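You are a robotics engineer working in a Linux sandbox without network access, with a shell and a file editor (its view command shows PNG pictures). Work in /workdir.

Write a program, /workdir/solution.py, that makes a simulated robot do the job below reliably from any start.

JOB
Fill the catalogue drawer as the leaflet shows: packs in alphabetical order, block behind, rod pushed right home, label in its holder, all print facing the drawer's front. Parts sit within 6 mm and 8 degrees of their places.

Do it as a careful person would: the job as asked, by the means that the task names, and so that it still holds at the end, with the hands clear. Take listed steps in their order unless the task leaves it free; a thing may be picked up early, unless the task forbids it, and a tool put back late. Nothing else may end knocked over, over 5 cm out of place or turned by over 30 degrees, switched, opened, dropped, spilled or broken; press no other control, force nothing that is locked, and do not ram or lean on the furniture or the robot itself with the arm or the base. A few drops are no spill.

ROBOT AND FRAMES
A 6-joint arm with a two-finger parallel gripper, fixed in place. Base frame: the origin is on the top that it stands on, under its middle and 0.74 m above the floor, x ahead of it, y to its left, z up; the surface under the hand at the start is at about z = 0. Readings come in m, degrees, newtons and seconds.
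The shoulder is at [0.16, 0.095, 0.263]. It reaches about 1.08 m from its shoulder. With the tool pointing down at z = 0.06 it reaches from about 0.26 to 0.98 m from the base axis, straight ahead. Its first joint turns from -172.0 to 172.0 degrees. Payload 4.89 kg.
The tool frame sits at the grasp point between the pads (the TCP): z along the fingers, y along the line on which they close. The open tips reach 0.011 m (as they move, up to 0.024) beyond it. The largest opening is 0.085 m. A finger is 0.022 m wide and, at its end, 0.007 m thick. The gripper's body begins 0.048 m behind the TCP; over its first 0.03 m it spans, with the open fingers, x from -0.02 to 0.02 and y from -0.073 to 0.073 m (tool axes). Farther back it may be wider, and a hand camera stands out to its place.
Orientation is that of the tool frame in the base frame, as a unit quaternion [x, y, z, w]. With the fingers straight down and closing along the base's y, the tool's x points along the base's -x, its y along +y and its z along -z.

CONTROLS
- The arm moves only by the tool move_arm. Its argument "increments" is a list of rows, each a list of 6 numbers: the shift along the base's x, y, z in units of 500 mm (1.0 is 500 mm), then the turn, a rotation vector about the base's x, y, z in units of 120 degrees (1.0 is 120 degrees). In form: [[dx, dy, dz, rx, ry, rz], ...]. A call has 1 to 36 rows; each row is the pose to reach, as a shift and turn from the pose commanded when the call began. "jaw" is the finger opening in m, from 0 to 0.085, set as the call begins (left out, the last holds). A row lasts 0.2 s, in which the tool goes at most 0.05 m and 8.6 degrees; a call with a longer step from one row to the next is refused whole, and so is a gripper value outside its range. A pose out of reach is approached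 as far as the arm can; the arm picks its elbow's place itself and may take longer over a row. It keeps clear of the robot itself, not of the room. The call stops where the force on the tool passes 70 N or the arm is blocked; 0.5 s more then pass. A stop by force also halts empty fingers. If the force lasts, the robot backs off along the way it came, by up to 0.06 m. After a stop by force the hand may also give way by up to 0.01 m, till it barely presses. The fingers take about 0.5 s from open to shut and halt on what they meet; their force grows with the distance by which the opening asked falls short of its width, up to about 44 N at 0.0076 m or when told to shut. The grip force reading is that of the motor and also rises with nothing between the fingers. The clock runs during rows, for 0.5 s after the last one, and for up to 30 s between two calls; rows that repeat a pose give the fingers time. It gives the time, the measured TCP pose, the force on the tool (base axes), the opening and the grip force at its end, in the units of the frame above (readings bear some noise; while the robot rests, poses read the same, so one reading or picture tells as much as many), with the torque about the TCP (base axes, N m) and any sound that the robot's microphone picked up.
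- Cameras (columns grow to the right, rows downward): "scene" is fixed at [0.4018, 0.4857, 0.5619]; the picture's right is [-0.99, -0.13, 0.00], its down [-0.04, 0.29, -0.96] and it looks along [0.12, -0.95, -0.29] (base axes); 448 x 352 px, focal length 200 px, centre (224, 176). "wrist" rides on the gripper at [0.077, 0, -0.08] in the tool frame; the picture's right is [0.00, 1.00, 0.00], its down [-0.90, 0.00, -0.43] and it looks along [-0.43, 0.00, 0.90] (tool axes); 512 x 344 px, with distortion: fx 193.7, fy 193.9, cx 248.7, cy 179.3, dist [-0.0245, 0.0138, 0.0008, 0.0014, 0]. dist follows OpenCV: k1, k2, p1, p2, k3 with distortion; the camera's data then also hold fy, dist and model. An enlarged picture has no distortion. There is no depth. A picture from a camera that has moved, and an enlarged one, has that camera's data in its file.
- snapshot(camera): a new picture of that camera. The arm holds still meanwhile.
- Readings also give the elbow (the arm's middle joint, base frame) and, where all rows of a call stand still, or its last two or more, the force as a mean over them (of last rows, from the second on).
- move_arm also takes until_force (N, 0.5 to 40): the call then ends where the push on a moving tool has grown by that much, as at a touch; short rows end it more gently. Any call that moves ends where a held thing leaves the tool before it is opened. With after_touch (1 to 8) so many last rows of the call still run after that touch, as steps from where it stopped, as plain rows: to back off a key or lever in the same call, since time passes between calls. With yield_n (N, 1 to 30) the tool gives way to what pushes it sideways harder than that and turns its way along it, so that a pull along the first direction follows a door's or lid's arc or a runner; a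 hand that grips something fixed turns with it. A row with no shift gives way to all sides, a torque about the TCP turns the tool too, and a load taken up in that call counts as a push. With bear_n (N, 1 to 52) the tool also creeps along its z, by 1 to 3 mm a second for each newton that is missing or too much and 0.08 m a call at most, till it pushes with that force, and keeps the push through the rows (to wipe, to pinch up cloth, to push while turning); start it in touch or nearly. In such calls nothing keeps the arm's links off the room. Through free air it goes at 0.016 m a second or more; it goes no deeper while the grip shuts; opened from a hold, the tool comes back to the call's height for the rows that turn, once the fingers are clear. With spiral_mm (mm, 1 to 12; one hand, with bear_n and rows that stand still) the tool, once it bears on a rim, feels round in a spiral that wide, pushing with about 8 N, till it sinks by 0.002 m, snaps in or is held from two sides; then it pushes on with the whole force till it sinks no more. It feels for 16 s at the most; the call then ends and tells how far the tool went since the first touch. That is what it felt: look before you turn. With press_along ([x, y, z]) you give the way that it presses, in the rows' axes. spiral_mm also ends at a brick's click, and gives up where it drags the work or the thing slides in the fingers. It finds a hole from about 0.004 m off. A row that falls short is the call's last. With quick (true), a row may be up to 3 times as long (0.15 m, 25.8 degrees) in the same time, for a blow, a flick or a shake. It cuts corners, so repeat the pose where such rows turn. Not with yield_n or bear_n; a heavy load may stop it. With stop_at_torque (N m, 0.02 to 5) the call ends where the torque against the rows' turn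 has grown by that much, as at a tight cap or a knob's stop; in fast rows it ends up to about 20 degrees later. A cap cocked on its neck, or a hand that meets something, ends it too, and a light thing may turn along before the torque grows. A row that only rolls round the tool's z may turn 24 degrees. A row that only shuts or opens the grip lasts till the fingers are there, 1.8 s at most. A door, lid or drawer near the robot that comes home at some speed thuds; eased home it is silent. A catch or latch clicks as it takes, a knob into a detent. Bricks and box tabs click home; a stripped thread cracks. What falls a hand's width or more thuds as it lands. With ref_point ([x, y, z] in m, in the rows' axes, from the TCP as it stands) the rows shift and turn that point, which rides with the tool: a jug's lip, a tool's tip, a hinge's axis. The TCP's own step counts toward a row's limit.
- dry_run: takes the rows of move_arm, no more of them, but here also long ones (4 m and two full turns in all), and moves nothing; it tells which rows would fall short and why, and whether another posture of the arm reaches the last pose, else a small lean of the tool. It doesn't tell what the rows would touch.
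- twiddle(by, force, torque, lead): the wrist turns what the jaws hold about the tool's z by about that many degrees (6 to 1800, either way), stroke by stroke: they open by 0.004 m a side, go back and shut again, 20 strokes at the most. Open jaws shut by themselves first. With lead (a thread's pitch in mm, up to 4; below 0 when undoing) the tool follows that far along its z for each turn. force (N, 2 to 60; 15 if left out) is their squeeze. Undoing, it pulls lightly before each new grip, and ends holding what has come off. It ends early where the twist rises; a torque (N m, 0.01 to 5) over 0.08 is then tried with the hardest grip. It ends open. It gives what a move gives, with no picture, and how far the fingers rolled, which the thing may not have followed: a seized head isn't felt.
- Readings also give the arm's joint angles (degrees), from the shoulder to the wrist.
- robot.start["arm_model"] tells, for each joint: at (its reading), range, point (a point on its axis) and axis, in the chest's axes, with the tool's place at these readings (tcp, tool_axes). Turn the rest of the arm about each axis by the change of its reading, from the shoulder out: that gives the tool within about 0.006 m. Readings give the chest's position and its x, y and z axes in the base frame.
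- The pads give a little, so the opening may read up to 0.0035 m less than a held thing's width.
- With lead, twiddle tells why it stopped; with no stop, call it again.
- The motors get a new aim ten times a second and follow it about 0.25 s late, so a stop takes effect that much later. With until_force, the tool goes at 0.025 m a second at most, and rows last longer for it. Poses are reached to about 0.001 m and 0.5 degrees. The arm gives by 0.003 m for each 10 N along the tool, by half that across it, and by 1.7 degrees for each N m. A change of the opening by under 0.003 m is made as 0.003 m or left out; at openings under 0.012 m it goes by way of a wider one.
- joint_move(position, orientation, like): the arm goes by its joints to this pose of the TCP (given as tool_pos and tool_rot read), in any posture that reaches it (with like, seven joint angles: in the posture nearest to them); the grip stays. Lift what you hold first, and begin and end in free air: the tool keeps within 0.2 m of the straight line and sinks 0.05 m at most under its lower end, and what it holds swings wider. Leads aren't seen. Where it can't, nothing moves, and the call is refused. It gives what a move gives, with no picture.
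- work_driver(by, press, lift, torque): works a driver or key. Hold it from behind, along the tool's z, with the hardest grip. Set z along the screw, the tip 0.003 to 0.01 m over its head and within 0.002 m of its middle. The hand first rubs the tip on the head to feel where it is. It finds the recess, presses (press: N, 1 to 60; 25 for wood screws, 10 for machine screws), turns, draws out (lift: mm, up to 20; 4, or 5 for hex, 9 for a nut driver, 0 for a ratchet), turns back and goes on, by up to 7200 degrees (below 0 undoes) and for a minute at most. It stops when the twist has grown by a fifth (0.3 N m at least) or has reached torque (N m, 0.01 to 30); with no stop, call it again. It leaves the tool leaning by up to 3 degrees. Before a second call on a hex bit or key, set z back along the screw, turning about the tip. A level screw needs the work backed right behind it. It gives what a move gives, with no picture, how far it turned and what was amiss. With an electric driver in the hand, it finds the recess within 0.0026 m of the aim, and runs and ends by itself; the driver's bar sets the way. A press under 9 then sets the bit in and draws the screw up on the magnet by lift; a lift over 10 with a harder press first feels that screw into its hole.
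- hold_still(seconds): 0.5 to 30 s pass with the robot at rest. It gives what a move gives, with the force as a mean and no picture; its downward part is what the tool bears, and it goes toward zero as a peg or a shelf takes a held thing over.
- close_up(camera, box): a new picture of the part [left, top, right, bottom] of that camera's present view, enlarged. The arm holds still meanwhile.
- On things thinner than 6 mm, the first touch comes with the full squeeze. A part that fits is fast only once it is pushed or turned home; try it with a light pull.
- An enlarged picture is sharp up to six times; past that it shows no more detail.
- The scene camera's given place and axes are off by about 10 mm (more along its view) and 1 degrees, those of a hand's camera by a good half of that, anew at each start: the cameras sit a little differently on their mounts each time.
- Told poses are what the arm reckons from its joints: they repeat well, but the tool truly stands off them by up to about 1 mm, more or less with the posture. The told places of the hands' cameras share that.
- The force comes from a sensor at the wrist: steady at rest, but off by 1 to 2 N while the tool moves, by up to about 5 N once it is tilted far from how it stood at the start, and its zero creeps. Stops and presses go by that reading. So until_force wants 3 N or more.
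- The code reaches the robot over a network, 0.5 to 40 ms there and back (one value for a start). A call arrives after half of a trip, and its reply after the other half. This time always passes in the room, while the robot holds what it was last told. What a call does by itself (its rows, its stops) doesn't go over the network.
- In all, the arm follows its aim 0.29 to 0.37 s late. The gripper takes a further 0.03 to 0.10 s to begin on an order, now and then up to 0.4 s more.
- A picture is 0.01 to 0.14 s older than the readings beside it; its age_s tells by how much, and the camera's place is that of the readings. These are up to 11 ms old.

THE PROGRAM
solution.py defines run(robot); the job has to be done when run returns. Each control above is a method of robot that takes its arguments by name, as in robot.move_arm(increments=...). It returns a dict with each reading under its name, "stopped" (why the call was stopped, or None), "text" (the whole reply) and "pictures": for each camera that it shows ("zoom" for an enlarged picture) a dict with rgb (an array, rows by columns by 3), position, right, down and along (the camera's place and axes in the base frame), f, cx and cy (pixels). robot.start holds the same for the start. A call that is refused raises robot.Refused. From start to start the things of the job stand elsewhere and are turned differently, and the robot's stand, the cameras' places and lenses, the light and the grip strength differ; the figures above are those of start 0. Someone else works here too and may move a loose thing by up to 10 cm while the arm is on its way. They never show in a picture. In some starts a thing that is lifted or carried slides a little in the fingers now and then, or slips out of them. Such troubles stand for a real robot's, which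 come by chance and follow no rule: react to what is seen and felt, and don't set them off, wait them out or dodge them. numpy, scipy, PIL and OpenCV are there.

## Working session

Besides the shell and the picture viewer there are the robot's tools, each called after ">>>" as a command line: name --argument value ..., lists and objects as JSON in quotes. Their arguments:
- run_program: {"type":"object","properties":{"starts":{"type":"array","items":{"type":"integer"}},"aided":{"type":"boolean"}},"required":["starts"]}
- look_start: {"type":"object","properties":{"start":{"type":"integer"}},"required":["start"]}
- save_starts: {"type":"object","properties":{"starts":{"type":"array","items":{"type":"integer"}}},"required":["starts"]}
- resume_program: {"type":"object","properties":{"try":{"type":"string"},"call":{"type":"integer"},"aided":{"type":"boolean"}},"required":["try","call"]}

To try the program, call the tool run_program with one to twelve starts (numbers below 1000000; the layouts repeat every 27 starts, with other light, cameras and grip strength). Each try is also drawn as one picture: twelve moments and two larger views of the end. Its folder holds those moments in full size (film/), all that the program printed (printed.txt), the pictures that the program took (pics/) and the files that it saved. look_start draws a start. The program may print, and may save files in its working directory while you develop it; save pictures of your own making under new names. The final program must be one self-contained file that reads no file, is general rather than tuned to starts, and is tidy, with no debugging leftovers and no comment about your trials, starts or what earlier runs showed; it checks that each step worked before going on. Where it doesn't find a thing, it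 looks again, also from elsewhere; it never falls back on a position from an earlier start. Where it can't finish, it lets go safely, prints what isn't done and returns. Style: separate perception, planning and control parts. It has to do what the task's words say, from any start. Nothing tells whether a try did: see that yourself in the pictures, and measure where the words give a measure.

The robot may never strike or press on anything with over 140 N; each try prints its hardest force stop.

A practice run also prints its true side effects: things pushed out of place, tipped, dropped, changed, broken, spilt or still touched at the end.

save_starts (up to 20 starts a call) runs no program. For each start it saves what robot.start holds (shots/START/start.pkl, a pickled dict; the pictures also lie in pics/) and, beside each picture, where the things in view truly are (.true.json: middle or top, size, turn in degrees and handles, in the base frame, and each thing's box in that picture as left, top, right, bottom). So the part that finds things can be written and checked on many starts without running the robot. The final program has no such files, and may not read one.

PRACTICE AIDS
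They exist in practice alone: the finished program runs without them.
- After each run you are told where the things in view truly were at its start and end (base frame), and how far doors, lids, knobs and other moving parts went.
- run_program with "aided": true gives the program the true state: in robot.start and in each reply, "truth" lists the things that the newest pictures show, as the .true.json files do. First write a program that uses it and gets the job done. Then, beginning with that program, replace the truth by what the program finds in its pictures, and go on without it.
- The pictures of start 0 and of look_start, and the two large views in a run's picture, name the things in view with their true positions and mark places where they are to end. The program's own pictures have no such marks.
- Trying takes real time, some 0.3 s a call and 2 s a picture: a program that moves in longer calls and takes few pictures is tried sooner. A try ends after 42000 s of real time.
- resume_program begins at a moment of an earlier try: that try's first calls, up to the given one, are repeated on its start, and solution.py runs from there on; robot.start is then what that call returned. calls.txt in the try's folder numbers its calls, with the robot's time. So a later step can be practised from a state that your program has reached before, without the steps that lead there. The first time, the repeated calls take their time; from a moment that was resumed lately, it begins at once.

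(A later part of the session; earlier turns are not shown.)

```bash
cd /workdir && cat src/d_plan.py
```

```text
# ============================================================================
# Planning
# ============================================================================

CRUISE = 0.115  # height at which the hand and its load pass over everything loose
OPEN = 0.085


class Kinematics:
    """Closed-form kinematics of the arm, elbow up; sizes are taken from its model."""

    def __init__(self, start):
        model = start["arm_model"]
        point = np.array(model["point"]) + start["chest position"]
        tcp = np.array(model["tcp"]) + start["chest position"]
        side = np.array(model["axis"][1])
        in_plane = np.eye(3) - np.outer(side, side)
        self.shoulder = point[0]
        self.upper = np.linalg.norm(in_plane @ (point[3] - point[1]))
        self.fore = np.linalg.norm(in_plane @ (point[4] - point[3]))
        self.offset = side @ (point[5] - point[0])
        self.wrist = abs((tcp - point[5]) @ model["axis"][5])
        self.hand = abs((tcp - point[5]) @ model["axis"][6])
        limits = np.delete(np.array(model["range"]), 2, axis=0)
        self.low = np.maximum(limits[:, 0] + 2.0, [-180, -180, 14, -180, 20, -180])
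        self.high = np.minimum(limits[:, 1] - 2.0, [180, 180, 180, 280, 160, 180])

    def joints(self, pose, strict=True):
        """Joint angles that give this tool pose; if there are none, None (strict) or the nearest."""
        centre = pose[:3, 3] - self.hand * pose[:3, 2] - self.shoulder
        radius = max(np.hypot(centre[0], centre[1]), self.offset)
        swing = bearing(centre) - np.degrees(np.arcsin(self.offset / radius))
        m = (turn("z", -swing) @ pose @ DOWN)[:3, :3]
        pitch = np.arctan2(m[0, 2], m[2, 2])
        out = np.sqrt(radius ** 2 - self.offset ** 2) - self.wrist * np.cos(pitch)
        high = centre[2] + self.wrist * np.sin(pitch)
        cosine = (out ** 2 + high ** 2 - self.upper ** 2 - self.fore ** 2) / (2 * self.upper * self.fore)
        if strict and (cosine >= 1 or radius < self.offset + 0.04):
            return None
        cosine = np.clip(cosine, -1, 1)
        elbow = np.arccos(cosine)
        lift = np.arctan2(out, high) - np.arctan2(self.fore * np.sin(elbow), self.upper + self.fore * cosine)
        angles = np.degrees([0, lift, elbow, lift + elbow - pitch, np.pi / 2 + np.arcsin(np.clip(m[1, 2], -1, 1)),
                             -np.arctan2(m[1, 0], m[1, 1])])
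        angles[0] = swing
        return angles if not strict or np.all((angles >= self.low) & (angles <= self.high)) else None

    def chain(self, angles):
        """The tool pose, and the places of the elbow and the three wrist joints."""
        swing, lift, elbow, bend, tilt, roll = angles
        at_elbow = frame(position=self.shoulder) @ turn("z", swing) @ turn("y", lift) @ shift(z=self.upper)
        first = at_elbow @ turn("y", elbow) @ shift(z=self.fore) @ turn("y", -bend)
        second = first @ shift(y=self.offset)
        third = second @ shift(x=self.wrist)
        tool = third @ turn("x", 90 - tilt) @ turn("z", -roll) @ DOWN @ shift(z=self.hand)
        return tool, np.array([link[:3, 3] for link in (at_elbow, first, second, third)])

    def pose(self, angles):
        return self.chain(angles)[0]


@functools.lru_cache(64)
def hand_balls(gap):
    """Balls (x, y, z, radius) in the tool frame that outline the gripper and its camera."""
    half, tip = gap / 2 / MM, tip_reach(gap) / MM
    finger = [(11, out, up) for out in (0, 7) for up in (0, 9, 18, 28)]
    finger += [(7, 14.5, up) for up in (8, 18, 30)] + [(19.5, 3, 38), (19.5, 18, 40), (19.5, 33, 48), (19.5, 10, 55)]
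    balls = [(x, side * (half + out), tip - up, 0) for wide, out, up in finger
             for x in (-wide, 0, wide) for side in (-1, 1)]
    balls += [(0, y, -68, 23) for y in (-52, -26, 0, 26, 52)] + [(0, y, -95, 25) for y in (-48, 48)]
    balls += [(-38, 0, -88, 23), (83, 0, -92, 20), (55, 0, -112, 22)]
    return np.array(balls + [(0, 0, z, 46) for z in (-115, -150, -190)]) * MM


def lowest(pose, balls):
    return (apply(pose, balls[:, :3])[:, 2] - balls[:, 3]).min()


class Room:
    """The free space for the arm, at one finger opening and perhaps with a thing in the hand."""

    def __init__(self, world, kinematics, gap, held=None, in_hand=None, ignore=()):
        self.kinematics, self.balls = kinematics, hand_balls(gap)
        self.fingers = len(self.balls)
        if held is not None:
            load = np.c_[apply(in_hand, held.shape.points), np.abs(held.shape.radii)]
            self.balls = np.vstack([self.balls, load[::1 + len(load) // 110]])
        self.distances = Boxes(world.solids(held, *ignore) + world.bounds()).distances

    def lowest(self, pose):
        return lowest(pose, self.balls)

    def clearance(self, pose):
        """The least gap of hand, load and arm at this tool pose; below zero if it cannot be taken."""
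        angles = self.kinematics.joints(pose)
        if angles is None:
            return -1.0
        elbow, first, second, third = self.kinematics.chain(angles)[1]
        links = np.vstack([np.linspace(elbow, first, 7), second, third])
        hand, radii = apply(pose, self.balls[:, :3]), self.balls[:, 3]
        upper_arm = np.linspace(self.kinematics.shoulder, elbow, 8) + second - first
        to_self = np.linalg.norm(hand[:, None] - upper_arm, axis=2).min(1) - radii - 0.08
        return min((self.distances(hand) - radii).min(), to_self.min(),
                   self.distances(np.vstack([links, upper_arm[4:]])).min() - 0.078,
                   (hand[:, 2] - radii)[:self.fingers].min(), links[:, 2].min() - 0.09)

    def along(self, *poses):
        """The least clearance on straight lines through these poses."""
        least = min(self.clearance(pose) for pose in poses)
        for first, second in zip(poses, poses[1:]):
            for share in np.linspace(0, 1, 2 + int(apart(first, second)[0] / 0.012))[1:-1]:
                if least < 0:
                    return least
                least = min(least, self.clearance(blend(first, second, share)))
        return least

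    def way_out(self, pose, margin=MM, height=CRUISE):
        """Poses that lead from this one up to cruising height, or None."""
        if self.clearance(pose) < margin:
            return None
        rise = max(height + 0.006 - self.lowest(pose), 0.02)
        outward = unit((pose[:3, 3] - self.kinematics.shoulder) * (1, 1, 0))
        backward = -pose[:3, 2] * (1, 1, 0)
        asides = (rise * backward, 0 * outward, -0.08 * outward, 0.08 * outward)
        options = [(lead, rise * UP + aside) for lead in (0.015 * UP, -0.025 * pose[:3, 2]) for aside in asides]
        options += [(0.015 * UP, 0.025 * UP + 0.7 * aside, rise * UP + aside)
                    for aside in (0.08 * outward, 0.15 * outward, 0.15 * backward)]
        for offsets in options:
            way = [frame(position=offset) @ pose for offset in offsets]
            if self.clearance(way[-1]) > 0.008 and self.along(pose, *way) >= margin:
                return way
        return None

    def route(self, start, goal):
        """Poses of a free way between two poses at cruising height, or None."""
        ends = [self.kinematics.joints(start, strict=False), self.kinematics.joints(goal)]
        if ends[1] is None:
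            return None
        slack = [(pose, min(self.clearance(pose), self.lowest(pose) - CRUISE + 0.02) - 3 * MM) for pose in (start, goal)]

        def free(pose):
            margin = min(0.015, *(gap + 0.1 * apart(pose, end)[0] for end, gap in slack))
            return min(self.clearance(pose), self.lowest(pose) - CRUISE + 0.02) > margin

        def leg(first, second):
            poses = [self.kinematics.pose(angles) for angles in
                     np.linspace(first, second, 3 + int(np.abs((second - first) * (1, 1, 1, 0.5, 0.5, 0.3)).max() / 1.5))]
            return poses if all(free(pose) for pose in poses[::5] + poses) else None

        def detours():
            yield []
            for height in (0.04, 0.1, 0.2):
                yield [self.kinematics.joints(shift(z=height) @ self.kinematics.pose(np.mean(ends, axis=0)))]
                yield [self.kinematics.joints(shift(z=height) @ pose) for pose in (start, goal)]
            tucked = [np.array([end[0], 5, 88, 93, 90, end[5]]) for end in ends]
            yield tucked
            generator = np.random.default_rng(0)
            for _ in range(150):
                yield [end + (high - end) * generator.uniform(-0.2, 1.2, 6) + generator.normal(0, 6, 6)
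                       for end, high in zip(ends, tucked)]

        for vias in detours():
            if all(via is not None for via in vias):
                stops = [ends[0], *vias, ends[1]]
                legs = list(itertools.takewhile(bool, map(leg, stops, stops[1:])))
                if len(legs) == len(vias) + 1:
                    return [pose for poses in legs for pose in poses[1:]]
        return None


class Grip:
    """A way to hold a thing: the tool's pose on it, and the width between the pads.

    The fingers come down tilted about their closing line and rolled about the thing's length.
    A thing with a foot (y, z from the seat) rocks on it into line with rolled pads as they shut.
    """

    def __init__(self, seat, width, depth, tilt=0, roll=0, spare=0.016, cost=0.0, foot=None):
        edge, below = foot or (0, 0)
        sway = below * np.sin(np.radians(abs(roll)))
        level = seat @ turn("y", tilt) @ DOWN @ shift(z=depth + 0.7 * sway - tip_reach(width))
        self.approach = about(seat @ shift(0, -np.sign(roll) * edge, -below), turn("x", roll)) @ level
        self.hold = level if foot else self.approach
        self.width, self.roll = width, roll
        self.opening = min(width + spare + 2 * sway, OPEN)
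        self.cost = cost + abs(tilt) / 15 + abs(roll) / (3 if foot else 15) + (spare < 0.012)

    def in_hand(self, tool, pose):
        """How a thing sits in the tool frame once the pads, shut on it at these poses, have centred it."""
        return from_twist(to_twist(inverse(tool) @ pose @ self.approach) * (1, 0, 1, 0, 1, 0)) @ inverse(self.hold)

    def suits(self, pose):
        """Whether the fingers point well down, and the hand clears the table, when the thing has this pose."""
        tool = pose @ self.approach
        return tool[2, 2] < -0.48 and lowest(tool, hand_balls(self.opening)) > MM


def sides(x, z, headings=(0, 180)):
    """Seats for a grip at a point of a thing, with the camera on either side."""
    return [shift(x, 0, z) @ turn("z", heading) for heading in headings]


def pack_grips():
    """From above; the shallow ones reach into a narrow gap."""
    return [Grip(seat, PACK_THICKNESS, (depth - abs(tilt) / 10) * MM, tilt, roll, spare, 12 - depth, (0.012, PACK_HEIGHT))
            for seat in sides(0, PACK_HEIGHT) for tilt in (0, 10, -10, 20, -20, 30, -30)
            for roll in (0, 6, -6, 12, -12, 18, -18) for depth, spare in ((12, 0.018), (12, 0.008), (7, 0.005))]


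def block_grips():
    return [Grip(seat, width, 15 * MM, tilt, roll, cost=cost, foot=(0.012, BLOCK_HEIGHT))
            for headings, width, cost, rolls in (((0, 180), 18 * MM, 0, (0, 8, -8)), ((90, 270), 32 * MM, 1, [0]))
            for seat in sides(0, BLOCK_HEIGHT, headings) for tilt in (0, 12, -12, 24, -24) for roll in rolls]


def follower_grips():
    """Deep on the block's handle, to move it along the drawer."""
    return [Grip(seat, 18 * MM, (18 - abs(tilt) / 5) * MM, tilt, spare=0.012)
            for seat in sides(0, BLOCK_HEIGHT) for tilt in (0, 12, -12, 24, -24)]


def label_grips():
    return [Grip(seat, 2 * MM, (10 - abs(tilt) / 10) * MM, tilt, roll, foot=(0, LABEL_HEIGHT))
            for seat in sides(0, LABEL_HEIGHT) for tilt in (0, 10, -10, 20, -20, 30, -30) for roll in (0, 4, -4, 8, -8)]


def rod_grips():
    """For threading: near the middle, with the camera over the point."""
    return [Grip(*sides(x, 0, [180]), 5 * MM, 3.3 * MM + deeper - abs(tilt) * 0.2 * MM, tilt, roll, cost=-200 * deeper)
            for x, tilt in ((0, 0), (-0.008, 10)) for roll in (0, 12, -12, 24, -24) for deeper in (0, 4 * MM)]


def knob_grips():
    """The hand leans back, so that the camera clears the drawer."""
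    return [Grip(*sides(-0.09, 0, [heading]), 16 * MM, 2 * MM, tilt)
            for heading, tilt in ((180, 15), (180, 25), (0, 0), (0, -10), (0, -20))]


def drawer_grips():
    """On the front's top, beside the label and across from the first tab."""
    return [Grip(shift(y=INNER_FRONT / 2) @ seat, INNER_FRONT, (11 - abs(tilt) / 5) * MM, tilt, spare=0.012)
            for seat in sides(0.05, FRONT_HEIGHT) for tilt in (0, 15, -15)]


def edge_grips(width, slants):
    """For a lying label: across this width of it, with the fingers' lowest corners down on the table."""
    return [Grip(shift(z=LABEL_HEIGHT / 2) @ turn("x", face) @ seat @ shift(x=-4 * MM * np.sign(tilt)), width,
                 (1.6 - 11 * np.sin(np.radians(abs(tilt)))) / np.cos(np.radians(tilt)) * MM, tilt, spare=OPEN / 4)
            for face in (90, -90) for seat in sides(0, 0, (90, 270) if width == LABEL_WIDTH else (0, 180))
            for tilt in slants]


def lying_label_grips():
    """Those at a slant from its printed side and top, which can stand it up in its holder."""
    return [grip for grip in edge_grips(LABEL_WIDTH, (35, -35, 44, -44, 52, -52)) if grip.hold[1, 2] > 0 > grip.hold[2, 2]]


def shifting_grips(world, thing):
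    """Grips for carrying a thing that lies awkwardly. One at a slant can also turn it by a quarter."""
    slants = (0, 20, -20, 35, -35, 45, -45, 58, -58)
    if thing is world.label:
        return edge_grips(LABEL_WIDTH, (*slants, 52, -52)) + edge_grips(LABEL_HEIGHT, slants[:5]) + [
            Grip(half @ seat, 2 * MM, 8 * MM, tilt) for half in (np.eye(4), half_turns(LABEL_HEIGHT)[0])
            for seat in sides(0, LABEL_HEIGHT) for tilt in slants[:3]]
    if thing is world.rod:
        return [Grip(seat, 5 * MM, depth * MM - 11 * MM * np.tan(np.radians(abs(tilt))), tilt, roll, spare,
                     cost=20 * abs(x + 0.03) - depth / 2)
                for x in (-0.06, -0.03, 0, 0.03) for seat in sides(x, 0) for depth in (3, 5, 7) for tilt in slants
                for roll, spare in ((0, 0.016), (10, 0.007), (-10, 0.007), (24, 0.016), (-24, 0.016))
                ] + [Grip(seat, 16 * MM, 4 * MM, tilt) for seat in sides(-0.088, 0) for tilt in slants[:3]]
    (_, (half, _, height)), tab = thing.shape.solids[:2]
    grips, middle = [], shift(z=height / 2)
    for angle, aside, seat in itertools.product(range(0, 360, 15), (0, -0.03, 0.03), sides(0, 0)):
        ray = turn("y", angle) @ shift(x=aside)
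        inside = (np.abs(apply(ray, np.outer(np.arange(75) * MM, UP))) < (half, 1, height / 2)).all(1)
        if inside.sum() > 20:
            reach = np.flatnonzero(inside)[-1] * MM
            grips += [Grip(middle @ ray @ shift(z=reach) @ seat, PACK_THICKNESS, depth, 0, roll, spare, 20 * abs(aside))
                      for depth, spare, roll in ((0.02, 0.016, 0), (0.01, 0.006, 0), (0.009, 0.016, 18), (0.009, 0.016, -18))]
    for x, face, seat, tilt in itertools.product((0, -0.02, 0.02, -0.04, 0.04), (90, -90), sides(0, 0), slants):
        grip = Grip(shift(x) @ middle @ turn("x", face) @ seat, height, MM, tilt, cost=20 * abs(x))
        hangs_down = apply(inverse(grip.hold), thing.shape.corners)[:, 2].min() > -0.04
        if hangs_down and abs(grip.hold[0, 3] - tab[:, 0].mean()) > 0.031:
            grips.append(grip)
    if thing is world.block:
        grips += [Grip(seat, width, MM, tilt, cost=-abs(tilt) / 15 + abs(abs(tilt) - 45) / 30)
                  for headings, width in (((0, 180), 18 * MM), ((90, 270), 32 * MM))
                  for seat in sides(0, 0.08, headings) for tilt in (*slants, 75, -75, 90, -90, 110, -110)]
    return grips


def stages(world, thing):
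    """Ways to set a thing down, the handiest first. The label is turned face up by letting it topple."""
    if thing is world.label:
        toppling = shift(z=2 * MM) @ turn("x", -14)
        return (FACE_UP,), (toppling, toppling @ half_turns(LABEL_HEIGHT)[1]), (FACE_DOWN,)
    return (thing.stances[-1:],) if thing is world.rod else (thing.stances, ON_END, FLAT)


def slot(rank):
    """Where the pack of this rank, or after them the block, stands in the drawer."""
    return shift(0, INNER_FRONT + (12.8 + 24.8 * rank) * MM, FLOOR)


def rod_at(inserted, droop=0):
    """The rod in the drawer's frame, with this length of it past the front's face; its knob may hang down."""
    hole = shift(0, INNER_FRONT / 2, HOLE_HEIGHT) @ turn("x", droop)
    return hole @ shift(y=inserted - ROD_HALF - INNER_FRONT / 2) @ turn("z", 90)


ROD_STARTED, ROD_THREADED, ROD_HOME = 47 * MM, 152 * MM, 2 * ROD_HALF - KNOB_LENGTH
DROOP = 3.5  # of a rod that is only started in its hole
LABEL_PLACE = shift(0, HOLDER_MIDDLE, HOLDER_SEAT)


def pack_course(rank):
    """A pack goes in leaning back on its heel, which leaves room for the finger before it."""
    leaning, room = slot(rank) @ about(shift(y=PACK_THICKNESS / 2), turn("x", -12)), (24 if rank < 4 else 13) * MM
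    return [shift(0, back, up) @ leaning for back, up in ((room + 0.003, CRUISE), (room, 0.003), (0, 0.003), (0, 0.001))]


def block_course():
    """The block comes down over the back wall, which is lower than the packs, and then moves up to them."""
    return [shift(0, back, up) @ slot(5) for back, up in ((0.014, CRUISE), (0.014, 0.06), (0.0008, 0.057), (0.0008, 0.001))]


def rod_course():
    """The rod is first held over the drawer, from where the camera sees both."""
    return [shift(z=up) @ rod_at(inserted) for inserted, up in
            ((0.1, CRUISE + 0.02), (-0.035, CRUISE), (-0.035, 0), (-0.005, 0), (ROD_STARTED, 0))]


def knob_course():
    return [rod_at(ROD_STARTED - 8 * MM, DROOP), rod_at(ROD_STARTED), rod_at(ROD_THREADED)]


def label_course():
    return [shift(z=up) @ LABEL_PLACE for up in (0.058, 0.04, 0.0125)]


def press_courses():
    """Tool poses that press the label down with the shut fingertips."""
    return [[shift(0, -0.006, HOLDER_SEAT + LABEL_HEIGHT + up) @ turn("z", heading) @ DOWN @ shift(z=-tip_reach(0))
             for up in (0.035, 0.0005)] for heading in (0, 180, 90, 270)]


def push_courses():
    """Tool poses that push the knob with the shut fingertips' edge; the hand leans back to pass under the pull."""
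    edges = [turn("x", 25) @ shift(y=-11 * MM) @ turn("z", heading) @ DOWN @ shift(z=-tip_reach(0)) for heading in (-90, 90)]
    return [[shift(0, inserted - 2 * ROD_HALF, HOLE_HEIGHT - 0.5 * MM) @ edge
             for inserted in (ROD_THREADED - 0.012, ROD_HOME + 4 * MM)] for edge in edges]


def trials(across, other, weight):
    """Pairs of offsets (given in mm) at which to feel for an opening, the likeliest first."""
    return np.array(sorted(itertools.product(across, other), key=lambda pair: np.hypot(weight * pair[0], pair[1]))) * MM


class Planner:
    """Chooses views, grips and places that the arm can take."""

    def __init__(self, world, kinematics):
        self.world, self.kinematics = world, kinematics

    def room(self, gap, held=None, in_hand=None, ignore=()):
        return Room(self.world, self.kinematics, gap, held, in_hand, ignore)

    def travel(self, start, goal):
        """A measure of how far the joints turn."""
        first, second = self.kinematics.joints(start, strict=False), self.kinematics.joints(goal)
        return np.inf if second is None else np.abs(second - first) @ (1, 1, 1, 1, 1, 0.5) / 200

    def lookout(self, heading):
        """A high pose from which the camera overlooks the table in this direction."""
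        return (shift(*self.kinematics.shoulder[:2]) @ turn("z", heading) @ shift(0.46, 0, 0.46)
                @ turn("y", -9) @ turn("z", -90) @ DOWN @ turn("y", 8))

    def view(self, room, start, mount, target, screens, wanted=UP, distance=0.27, heading=None):
        """A tool pose from which the camera sees the target, as nearly as may be from the wanted side."""
        options = []
        ways = [unit(wanted), UP] + [(turn("z", round_) @ turn("y", lean))[:3, 2]
                                     for lean in (15, 30, 45) for round_ in range(0, 360, 30)]
        for way, extra in itertools.product(ways, (0, 0.06, 0.14)):
            eye = target + way * (distance + extra)
            screened = hidden(target[None], eye, screens)[0]
            tipped = from_twist(np.r_[eye, unit(np.cross(UP, way)) * np.arccos(min(way[2], 1))])
            for spin in range(0, 360, 30):
                pose = tipped @ turn("z", spin) @ DOWN @ turn("y", 8) @ frame(position=-mount[:3, 3])
                cost = 6 * np.linalg.norm(way - ways[0]) + 10 * extra + 20 * screened
                cost += self.travel(start, pose) + (0 if heading is None else abs(wrap(spin - heading)) / 30)
                options.append((cost, pose))
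        for _, pose in sorted(options, key=lambda option: option[0]):
            if room.lowest(pose) > CRUISE and room.clearance(pose) > 0.02:
                return pose
        raise Setback("there is no place to look from")

    def pick(self, thing, pose, grip):
        """The ways (empty, loaded) out from this grip on the thing at this pose, or None."""
        tool = pose @ grip.approach
        if self.kinematics.joints(tool) is None:
            return None
        now, thing.pose = thing.pose, pose
        room, thing.pose = self.room(grip.opening), now
        empty = room.way_out(tool, height=max(CRUISE, apply(pose, thing.shape.corners)[:, 2].max() + 0.02))
        if empty is None:
            return None
        raised = shift(z=0.012) @ tool
        loaded = self.room(grip.width, thing, inverse(grip.hold)).way_out(raised, -2 * MM)
        return loaded and (empty, [raised, *loaded])

    def delivers(self, thing, grip, course):
        """Whether the thing, held so, can follow its course in the drawer's frame."""
        world = self.world
        poses = [world.drawer.pose @ step @ grip.hold for step in course]
        room = self.room(grip.width, thing, inverse(grip.hold), world.with_(world.drawer))
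        return (room.along(*poses) > 0.004 and
                self.room(grip.width, ignore=[thing]).clearance(poses[-1]) > -2 * MM)

    def choose_grip(self, start, thing, pose, grips, serves):
        """The handiest grip that can be taken at this pose and that serves the purpose, or None."""
        for grip in sorted(grips, key=lambda grip: grip.cost + self.travel(start, pose @ grip.approach)):
            if self.pick(thing, pose, grip) and serves(grip):
                return grip
        return None

    def push(self, thing, courses):
        """Tool poses for the first of these courses that the shut fingers can take, from cruising height on, or None."""
        room = self.room(0, ignore=[thing])
        for course in courses:
            poses = [self.world.drawer.pose @ step for step in course]
            way = room.along(*poses) > -2 * MM and room.way_out(poses[0])
            if way:
                return way[::-1] + poses
        return None

    def can_deliver(self, thing, grips, course):
        return any(self.delivers(thing, grip, course) for grip in plainest(grips, 12) if not grip.roll)

    def detour(self, thing, serving):
        """Grips and a spot that bring the thing a step nearer to being taken with a serving grip, or None."""
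        grips, onward = shifting_grips(self.world, thing), serving
        takeable = functools.cache(lambda grip: self.pick(thing, thing.pose, grip))

        def steepest(choice, *poses):
            steep = [grip for grip in choice if all(grip.suits(pose) for pose in poses)]
            return sorted(steep, key=lambda grip: grip.cost + 8 * max((pose @ grip.hold)[2, 2] for pose in poses))

        for stances in stages(self.world, thing):
            for stance in stances:
                usable = list(itertools.islice(filter(takeable, steepest(grips, thing.pose, stance)), 6))
                next_grips = steepest(onward, stance)[:6]
                for spot in itertools.islice(self.spots(thing, [stance], 0.035), 2500 if usable else 0):
                    fitting = [grip for grip in usable if self.pick(thing, spot, grip)]
                    if fitting and any(self.pick(thing, spot, grip) for grip in next_grips):
                        return fitting, spot
            onward = [grip for grip in grips if any((pose @ grip.hold)[2, 2] < -0.7 for pose in thing.stances + stances)]
        return None

    def drag(self, thing):
        """The shut fingers' way down onto a hemmed-in thing, and the shift that gives it more room; or None."""
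        room, outline = self.room(0, ignore=[thing]), apply(shift(z=4 * MM) @ thing.pose, thing.shape.points[::3])

        def crowding(offset):
            gaps = np.array([room.distances(outline + offset * share) for share in np.linspace(0.1, 1, 10)])
            return np.exp(-gaps[-1] / 0.02).mean() + 100 * np.mean(gaps < -MM)

        offset = min(((self.world.drawer.pose @ turn("z", heading))[:3, 0] * length
                      for heading in range(0, 360, 15) for length in (0.012, 0.024, 0.036)), key=crowding)
        spots = apply(thing.pose, thing.shape.spots)
        for spot in sorted(spots, key=lambda spot: 0.2 * np.linalg.norm(spot - thing.middle) - spot[2])[:12]:
            for heading in (0, 90, 180, 270):
                tool = frame(self.world.drawer.pose[:3, :3], spot) @ turn("z", heading) @ DOWN @ shift(z=-tip_reach(0))
                way = room.along(tool, frame(position=offset) @ tool) > 0 and room.way_out(tool, 0)
                if way:
                    return [*way[::-1], shift(z=-5 * MM) @ tool], offset
        return None

    def can_thread(self):
        rod = self.world.rod
        return (self.can_deliver(rod, knob_grips(), knob_course()) and
                self.can_deliver(rod, rod_grips(), rod_course()) and bool(self.push(rod, push_courses())))

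    def slide(self, spot):
        """A grip and the drawer's poses for sliding it over the table to this spot, or None."""
        drawer, group = self.world.drawer, self.world.with_(self.world.drawer)
        middle = frame(position=drawer.shape.middle)
        poses = [blend(drawer.pose @ middle, spot @ middle, share) @ inverse(middle) for share in np.linspace(0, 1, 16)]
        for grip in sorted(drawer_grips(), key=lambda grip: grip.cost):
            tools = [pose @ grip.hold for pose in poses]
            if self.room(grip.width, drawer, inverse(grip.hold), group).along(*tools) > 4 * MM:
                rolls = [self.kinematics.joints(tool)[5] for tool in tools]
                if np.abs(np.diff(rolls)).max() < 90:
                    return grip, poses
        return None

    def handy_spot(self, is_handy):
        """The nearest spot to which the drawer can be slid and where this test holds."""
        drawer, now = self.world.drawer, self.world.drawer.pose
        for spot in self.spots(drawer, drawer.stances, 0.05):
            self.world.put(drawer, spot)
            handy = is_handy()
            self.world.put(drawer, now)
            if handy and self.slide(spot):
                return spot
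        raise Setback("there is no room to work at the drawer", drawer)

    def spots(self, thing, stances, margin):
        """Free poses on the table for the thing, the least move first; all lie where things have been seen."""
        others = self.room(0, ignore=self.world.with_(thing) if thing is self.world.drawer else [thing])
        centred = [shift(*-apply(stance, thing.shape.middle)[:2]) @ stance for stance in stances]
        outline = thing.shape.points[::1 + len(thing.shape.points) // 120]
        middle, facing = thing.middle[:2], bearing(thing.pose[:3, 0])
        steps = itertools.product(np.arange(-12, 13) * 0.03, np.arange(-12, 13) * 0.03, range(-180, 180, 15))
        for x, y, angle in sorted(steps, key=lambda step: np.hypot(*step[:2]) + abs(step[2]) / 1000):
            place = middle + (x, y)
            for stance in centred if self.world.in_work_area(np.r_[place, 0], 0.02) else ():
                spot = shift(*place) @ turn("z", facing + angle) @ stance
                if others.distances(apply(spot, outline)).min() > margin:
                    yield spot


def plainest(grips, count=4):
    return sorted(grips, key=lambda grip: grip.cost)[:count]
```

```bash
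cd /workdir && cat src/e_control.py
```

```text
# ============================================================================
# Control
# ============================================================================

def paced(poses, speed):
    """Rows that run through the poses, in runs short enough for one call that start and end gently."""
    lengths = np.array([apart(*pair) for pair in zip(poses, poses[1:])]) / (0.2 * speed, 7.5)
    clock = np.r_[0, np.cumsum(lengths.max(1) + 1e-9)]
    runs = int(max(clock[-1] / 32, lengths[:, 1].sum() / 21)) + 1
    count = int(np.ceil(clock[-1] / runs)) + 2
    paces = np.minimum(np.minimum(np.arange(1, count + 1), np.arange(count, 0, -1)), 3)
    for run_ in range(runs):
        places = np.interp((run_ + np.cumsum(paces) / paces.sum()) * clock[-1] / runs, clock, range(len(poses)))
        yield [blend(poses[int(place)], poses[min(int(place) + 1, len(poses) - 1)], place % 1) for place in places]


class Arm:
    """Sends the robot its moves, and keeps the pose last commanded and the last readings."""

    def __init__(self, robot, planner):
        self.robot, self.planner = robot, planner
        self.held = self.in_hand = self.grip = None
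        self.read(robot.start)
        self.aim = self.pose

    def read(self, reply):
        self.pose = frame(Rotation.from_quat(reply["tool_rot"]).as_matrix(), reply["tool_pos"])
        self.gap, self.force = reply["finger_gap"], np.array(reply["force"])
        if self.held:
            self.held.pose = self.pose @ self.in_hand

    def send(self, rows, **options):
        """One call of the robot. Returns why it was stopped, or None."""
        back = self.aim[:3, :3].T
        increments = [[*((row[:3, 3] - self.aim[:3, 3]) / 0.5).tolist(),
                       *(Rotation.from_matrix(row[:3, :3] @ back).as_rotvec(degrees=True) / 120).tolist()] for row in rows]
        try:
            reply = self.robot.move_arm(increments=increments, **options)
        except self.robot.Refused as refusal:
            raise Setback(f"a move was refused ({refusal})") from refusal
        self.read(reply)
        if "bear_n" in options or reply["stopped"] and "measured" in reply["stopped"]:
            self.aim = self.pose
        elif reply["stopped"]:
            passed = [blend(first, second, share) for first, second in zip([self.aim, *rows], rows)
                      for share in np.linspace(0, 1, 12)]
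            self.aim = min(passed, key=lambda pose: apart(pose, self.pose)[0])
        else:
            self.aim = rows[-1]
        distance, angle = apart(self.aim, self.pose)
        if distance > 3 * MM or angle > 3:
            log('SHORT', round(distance, 4), round(angle, 1), self.planner.kinematics.joints(self.aim, False), reply['joint angles'], reply['text'][:300].replace(chr(10), '|'))  #DEV
            if np.linalg.norm(self.force) < 6:
                self.aim = self.pose
            return reply["stopped"] or "the arm fell short"
        return reply["stopped"]

    def follow(self, legs, speed, **options):
        """Runs through each leg, a list of poses, without a halt. Returns why it was stopped, or None."""
        calls, last = [[]], self.aim
        for leg in legs:
            for rows in paced([last, *leg], speed):
                if calls[-1] and (len(calls[-1]) + len(rows) > 36 or apart(calls[-1][0], rows[-1])[1] > 60):
                    calls.append([])
                calls[-1] += rows
            last = leg[-1]
        for rows in calls:
            stopped = self.send(rows, **options)
            if self.held and self.gap < 0.45 * self.grip.width:
                lost, self.held = self.held, None
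                lost.lose()
                raise Setback(f"the {lost.name} slipped out of the fingers", lost)
            if stopped:
                return stopped
        return None

    def move(self, poses, speed=0.22, **options):
        """Along straight lines from pose to pose."""
        stopped = self.follow([[pose] for pose in poses], speed, **options)
        if stopped:
            raise Setback(stopped)

    def feel(self, poses, force=5, speed=0.025):
        """Moves slowly. Returns whether something was touched on the way."""
        return bool(self.follow([[pose] for pose in poses], speed, until_force=force))

    def rub(self, axes, reaches):
        """Bears down lightly and slides about in a figure of eight, this far along these two axes."""
        rows = [frame(position=axes @ (np.sin([2 * angle, angle]) * reaches)) @ self.aim
                for angle in np.linspace(0, 2 * np.pi, 21)[1:]]
        self.send(rows, bear_n=4, press_along=[0, 0, -1])

    def set_jaw(self, opening):
        self.send([self.aim] * 3, jaw=float(np.clip(opening, 0, OPEN)))

    def room(self):
        return self.planner.room(self.gap, self.held, self.in_hand)

    def rise(self):
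        """Up to cruising height."""
        room = self.room()
        lack = CRUISE - room.lowest(self.aim)
        if lack > 0.004:
            margin = min(room.clearance(self.aim), 0) - 2 * MM
            self.move(room.way_out(self.aim, margin) or [shift(z=lack) @ self.aim], 0.1)

    def spread(self):
        """Opens empty fingers fully, clear of the table, so that they leave the view free."""
        if not self.held and self.gap < OPEN - 0.005:
            self.rise()
            self.set_jaw(OPEN)

    def go(self, pose):
        """By a free way to a pose at cruising height."""
        self.rise()
        route = self.room().route(self.aim, pose)
        if route is None:
            raise Setback("the arm finds no free way")
        stopped = self.follow([route], 0.22)
        if stopped:
            raise Setback(stopped)
        if len(route) > 6:
            self.aim = blend(self.aim, self.pose, 0.25)

    def settle(self, pose, point, backing):
        """Brings a point of the tool frame closely to its place, coming from the backing side each time."""
        aim = pose
        for _ in range(5):
            self.move([frame(position=backing) @ aim, aim], 0.02)
            miss = apply(pose, point) - apply(self.pose, point)
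            miss -= unit(backing) * (miss @ unit(backing))
            if np.linalg.norm(miss) < 0.3 * MM:
                break
            aim = frame(position=0.9 * miss) @ aim


class Scout:
    """Points the hand camera at things and keeps their poses in the world up to date."""

    def __init__(self, robot, world, planner, arm):
        self.robot, self.world, self.planner, self.arm = robot, world, planner, arm
        self.lens = Lens(robot.start["pictures"]["wrist"], arm.pose)
        self.wide, self.fingers = [], None

    def shoot(self, points=None):
        """The camera's whole view, or a close-up that holds these points."""
        if points is None:
            picture = self.robot.snapshot(camera="wrist")["pictures"]["wrist"]
        else:
            box = self.lens.window(self.arm.pose, points)
            picture = self.robot.close_up(camera="wrist", box=box)["pictures"]["zoom"]
        shot = Shot(picture, self.lens, self.arm.pose, self.arm.gap)
        self.lens.mounts.append(inverse(shot.tool) @ shot.told)
        return shot

    def look(self, thing, target, **wishes):
        """Brings the camera to a place from which it sees this point of the thing."""
        self.arm.spread()
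        target = np.maximum(target, (-np.inf, -np.inf, 0.025))
        screens = [solid for solid in self.world.solids(self.arm.held, *self.world.with_(thing))
                   if not hidden(target[None], target + MM * UP, [solid])[0]]
        self.arm.go(self.planner.view(self.arm.room(), self.arm.aim, self.lens.mount, target, screens, **wishes))

    def face(self, thing, pose, focus=None, **wishes):
        """A close-up of the thing, thought to have this pose, from a place chosen for it."""
        self.look(thing, apply(pose, thing.shape.middle if focus is None else focus), **wishes)
        return self.shoot(apply(pose, thing.shape.corners))

    def surround(self, thing, place):
        """Close-ups from three sides of a place where the thing may lie."""
        shots = []
        for heading in (60, 180, 300):
            self.look(thing, place, wanted=(turn("z", heading) @ turn("y", 28))[:3, 2])
            shots.append(self.shoot(place + max(thing.shape.radius + 0.02, 0.07) * np.vstack([np.eye(3), -np.eye(3)])))
        return shots

    def sweep(self, offset=0):
        """Wide pictures of the whole table."""
        headings = np.arange(-78, 79 - offset, 26) + offset
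        self.wide = []
        for heading in headings[::-1] if self.arm.pose[1, 3] > 0 else headings:
            self.arm.go(self.planner.lookout(heading))
            self.wide.append(self.shoot())

    def survey(self):
        """Finds the larger things, and roughly the camera's place on the hand."""
        world = self.world
        self.sweep()
        self.lens.learn_table(self.wide)
        self.fingers = self.shoot(apply(self.arm.pose, [(0, y, z) for y in (-0.062, 0.062) for z in (-0.02, 0.012)]))
        calibrate_on_fingers(self.fingers)
        for thing in (world.drawer, world.leaflet, *world.packs, world.block):
            thing.pose = next(iter(find(self.wide, thing, world, thing.stances)), None)
            if world.drawer.pose is None:
                raise Setback("the drawer is not to be found")
        self.locate(world.drawer)

    def calibrate(self):
        """Finds the camera's true place on the hand from four views of the drawer."""
        drawer = self.world.drawer
        heading = bearing(-self.arm.pose[:3, 0])
        shots = [self.face(drawer, drawer.pose, heading=heading + spin, distance=distance)
                 for spin, distance in ((0, 0.21), (100, 0.4), (180, 0.21), (280, 0.4))]
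        pose = calibrate_on_thing(self.fingers, shots, drawer.shape, drawer.pose, self.world.solids(drawer))
        if pose is None:
            raise Setback("the drawer did not stay in its place while it was looked at", drawer)
        drawer.pose = pose

    def find_small_things(self):
        world = self.world
        for thing in (world.rest, world.rod, world.stand, world.label):
            self.seek(thing, thing.stances)
        world.mark_table()

    def adopt(self, thing, shots, poses, enough, tolerance=0):
        """Takes the best of these poses for the thing's own, if the shots bear it out."""
        shape, solids = self.world.figure(thing)
        fits = [(likeness(shots, shape, pose @ half, solids, tolerance), pose @ half) for pose in poses
                for half in (np.eye(4), *thing.lookalikes) if self.world.is_plausible(thing, pose @ half)]
        score, pose = max(fits, key=lambda fit: fit[0], default=(0, None))
        DEV['fits'] = fits  #DEV
        if score > enough:
            self.world.put(thing, pose)
        return score > enough

    def accept(self, thing, shot, found, enough):
        """The same for what a search of one shot has found."""
        shape, solids = self.world.figure(thing)
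        poses = [refine([shot], shape, pose, pivot, [0.003, 0.003, 0.0008 * shape.radius, 0.0005, 0.0005, 0.03], solids)
                 for _, pose, pivot in found[:3]]
        return self.adopt(thing, [shot], poses, enough)

    def track(self, thing, shot=None):
        """Looks from here whether the thing is still about where it was; if so, updates its pose."""
        shot = shot or self.shoot(apply(thing.pose, thing.shape.corners))
        shape, solids = self.world.figure(thing)
        seed = (thing.pose, level_pivot(shape, thing.pose))
        return self.accept(thing, shot, search([shot], shape, [seed], on_table(0.014, 8), solids), thing.enough - 0.1)

    def confirm(self, thing, shot=None):
        if not self.track(thing, shot):
            raise Setback(f"the {thing.name} is not where it was", thing)

    def seek(self, thing, stances):
        """Looks closely at each place where the wide pictures may show the thing."""
        world = self.world
        shape, solids = world.figure(thing)
        likely = find(self.wide, thing, world, stances)[:4]
        if thing.holder and thing.holder.pose is not None:
            likely.insert(0, thing.holder.pose @ thing.stances[0])
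        for pose in likely:
            shot, place = self.face(thing, pose), apply(pose, thing.shape.middle)
            if self.accept(thing, shot, search_round([shot], shape, place, stances, solids), thing.enough):
                return True
        return False

    def study(self, thing, place):
        """Sees from three sides whether the thing rests as it was thought to, or else lies askew near this place."""
        shots, (shape, solids), thought = self.surround(thing, place), self.world.figure(thing), thing.pose
        enough = thing.enough + 0.1
        if thought is not None and self.adopt(thing, shots, fit_freely(shots, shape, [thought], solids), enough, MM):
            low, high = (np.sort(apply(pose, shape.points)[:, 2]) for pose in (thought, thing.pose))
            if (high - low).max() < 2.5 * MM and apart(thought, thing.pose)[1] < 90:
                thing.pose = thought
            return True
        thing.pose = None
        place = colour_centre(shots, thing, self.world, place)
        log('askew at', place * 1000)  #DEV
        return self.adopt(thing, shots, search_askew(shots, shape, place, thing.slants, solids), enough, MM)

    def hunt(self, thing):
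        """Looks for a thing that is gone: nearby, then all over the table. Returns whether it was found."""
        world = self.world
        unlike = [other for other in world.things if other is not world.leaflet and thing.marks[0] not in other.marks]
        if thing.lost_at is not None:
            self.look(thing, thing.lost_at, distance=0.35)
        self.wide = [self.shoot()]
        for offset in (None, 13, 0):
            if offset is not None:
                self.sweep(offset)
            if self.seek(thing, thing.stances + thing.fallen) and (not thing.slants or self.study(thing, thing.middle)):
                return True
            for place in colour_peaks(self.wide, thing, world, 0.05, world.solids(*unlike), 2 * bool(thing.slants)):
                if self.study(thing, place):
                    return True
        return False

    def locate(self, thing):
        """Finds the thing anew, and those that it may have struck as it fell."""
        if thing.pose is not None and self.track(thing, self.face(thing, thing.pose)):
            if not thing.slants or self.study(thing, thing.middle):
                return
        struck = []
        if thing is not self.world.drawer:
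            thing.lose()
        for other in self.world.loose_near(thing.lost_at) if thing.lost_at is not None else ():
            if not self.track(other, self.face(other, other.pose)):
                other.lose()
                struck.append(other)
        found = self.hunt(thing)
        for other in struck:
            self.hunt(other)
        if not found:
            raise Setback(f"the {thing.name} is not to be found", thing)

    def check_hand(self):
        """Measures how the held thing sits between the pads. Returns whether it was recognised there."""
        arm, thing = self.arm, self.arm.held
        points = apply(arm.in_hand, thing.shape.points)
        parts, slide, least = [points[:, 0] > -0.02], (0.012, 0.009, 0.25, 0.15), 0
        if thing is self.world.rod:
            parts = [side * thing.shape.points[:, 0] > 0.075 for side in (1, -1)]
            slide, least = (0.012, 0.001, 0.15, 0), 3 * MM
        shots = [self.shoot(apply(arm.pose, points[part])) for part in parts]
        score, in_hand = fit_in_hand(shots, thing.shape, arm.in_hand, slide)
        DEV['hand'] = score, shots, in_hand  #DEV
        if score > 0.25 and np.abs(apply(in_hand, thing.shape.points) - points).max() > least:
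            arm.in_hand, thing.pose = in_hand, arm.pose @ in_hand
        return score > 0.25

    def check_print(self):
        """Sets the label's pose so that its printed side is where it is seen, or else underneath."""
        label = self.world.label
        across = label.pose[:3, 1] * (1, 1, 0)
        for side in (-1, 1):
            shot = self.face(label, label.pose, wanted=UP + side * 0.55 * across, distance=0.25)
            self.confirm(label, shot)
            poses = [label.pose @ half for half in (np.eye(4), *half_turns(LABEL_HEIGHT))]
            for pose in poses:
                if stripe_shows(shot, pose):
                    label.pose = pose
                    return
        label.pose = max(poses, key=lambda pose: pose[2, 1])
        if label.pose[2, 1] < 0.2:
            raise Setback("the label's print is not to be seen", label)

    def view_drawer(self, focus, wanted=UP):
        """Looks at this point of the drawer from the wanted side, both in the drawer's frame."""
        drawer = self.world.drawer
        self.confirm(drawer, self.face(drawer, drawer.pose, focus, wanted=drawer.pose[:3, :3] @ wanted))

    def measure(self, thing, place, spans, pivot=np.eye(4)):
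        """From here: how the thing stands against its place in the drawer, or None if it is not near there."""
        expected, solids = self.world.drawer.pose @ place, self.world.solids(thing)
        shot = self.shoot(apply(expected, thing.shape.corners))
        pose = search([shot], thing.shape, [(expected, pivot)], spans, solids, steps=8)[0][1]
        pose = refine([shot], thing.shape, pose, pivot, np.array(spans) / 3 + 1e-4, solids)
        log('measure', thing.name, round(likeness([shot], thing.shape, pose, solids), 2), tw(inverse(expected) @ pose), rel(thing.name)); draw(shot, [(thing.shape, pose)], 'in', solids)  #DEV
        if likeness([shot], thing.shape, pose, solids) < 0.2:
            return None
        thing.pose = pose
        return inverse(expected) @ pose
```

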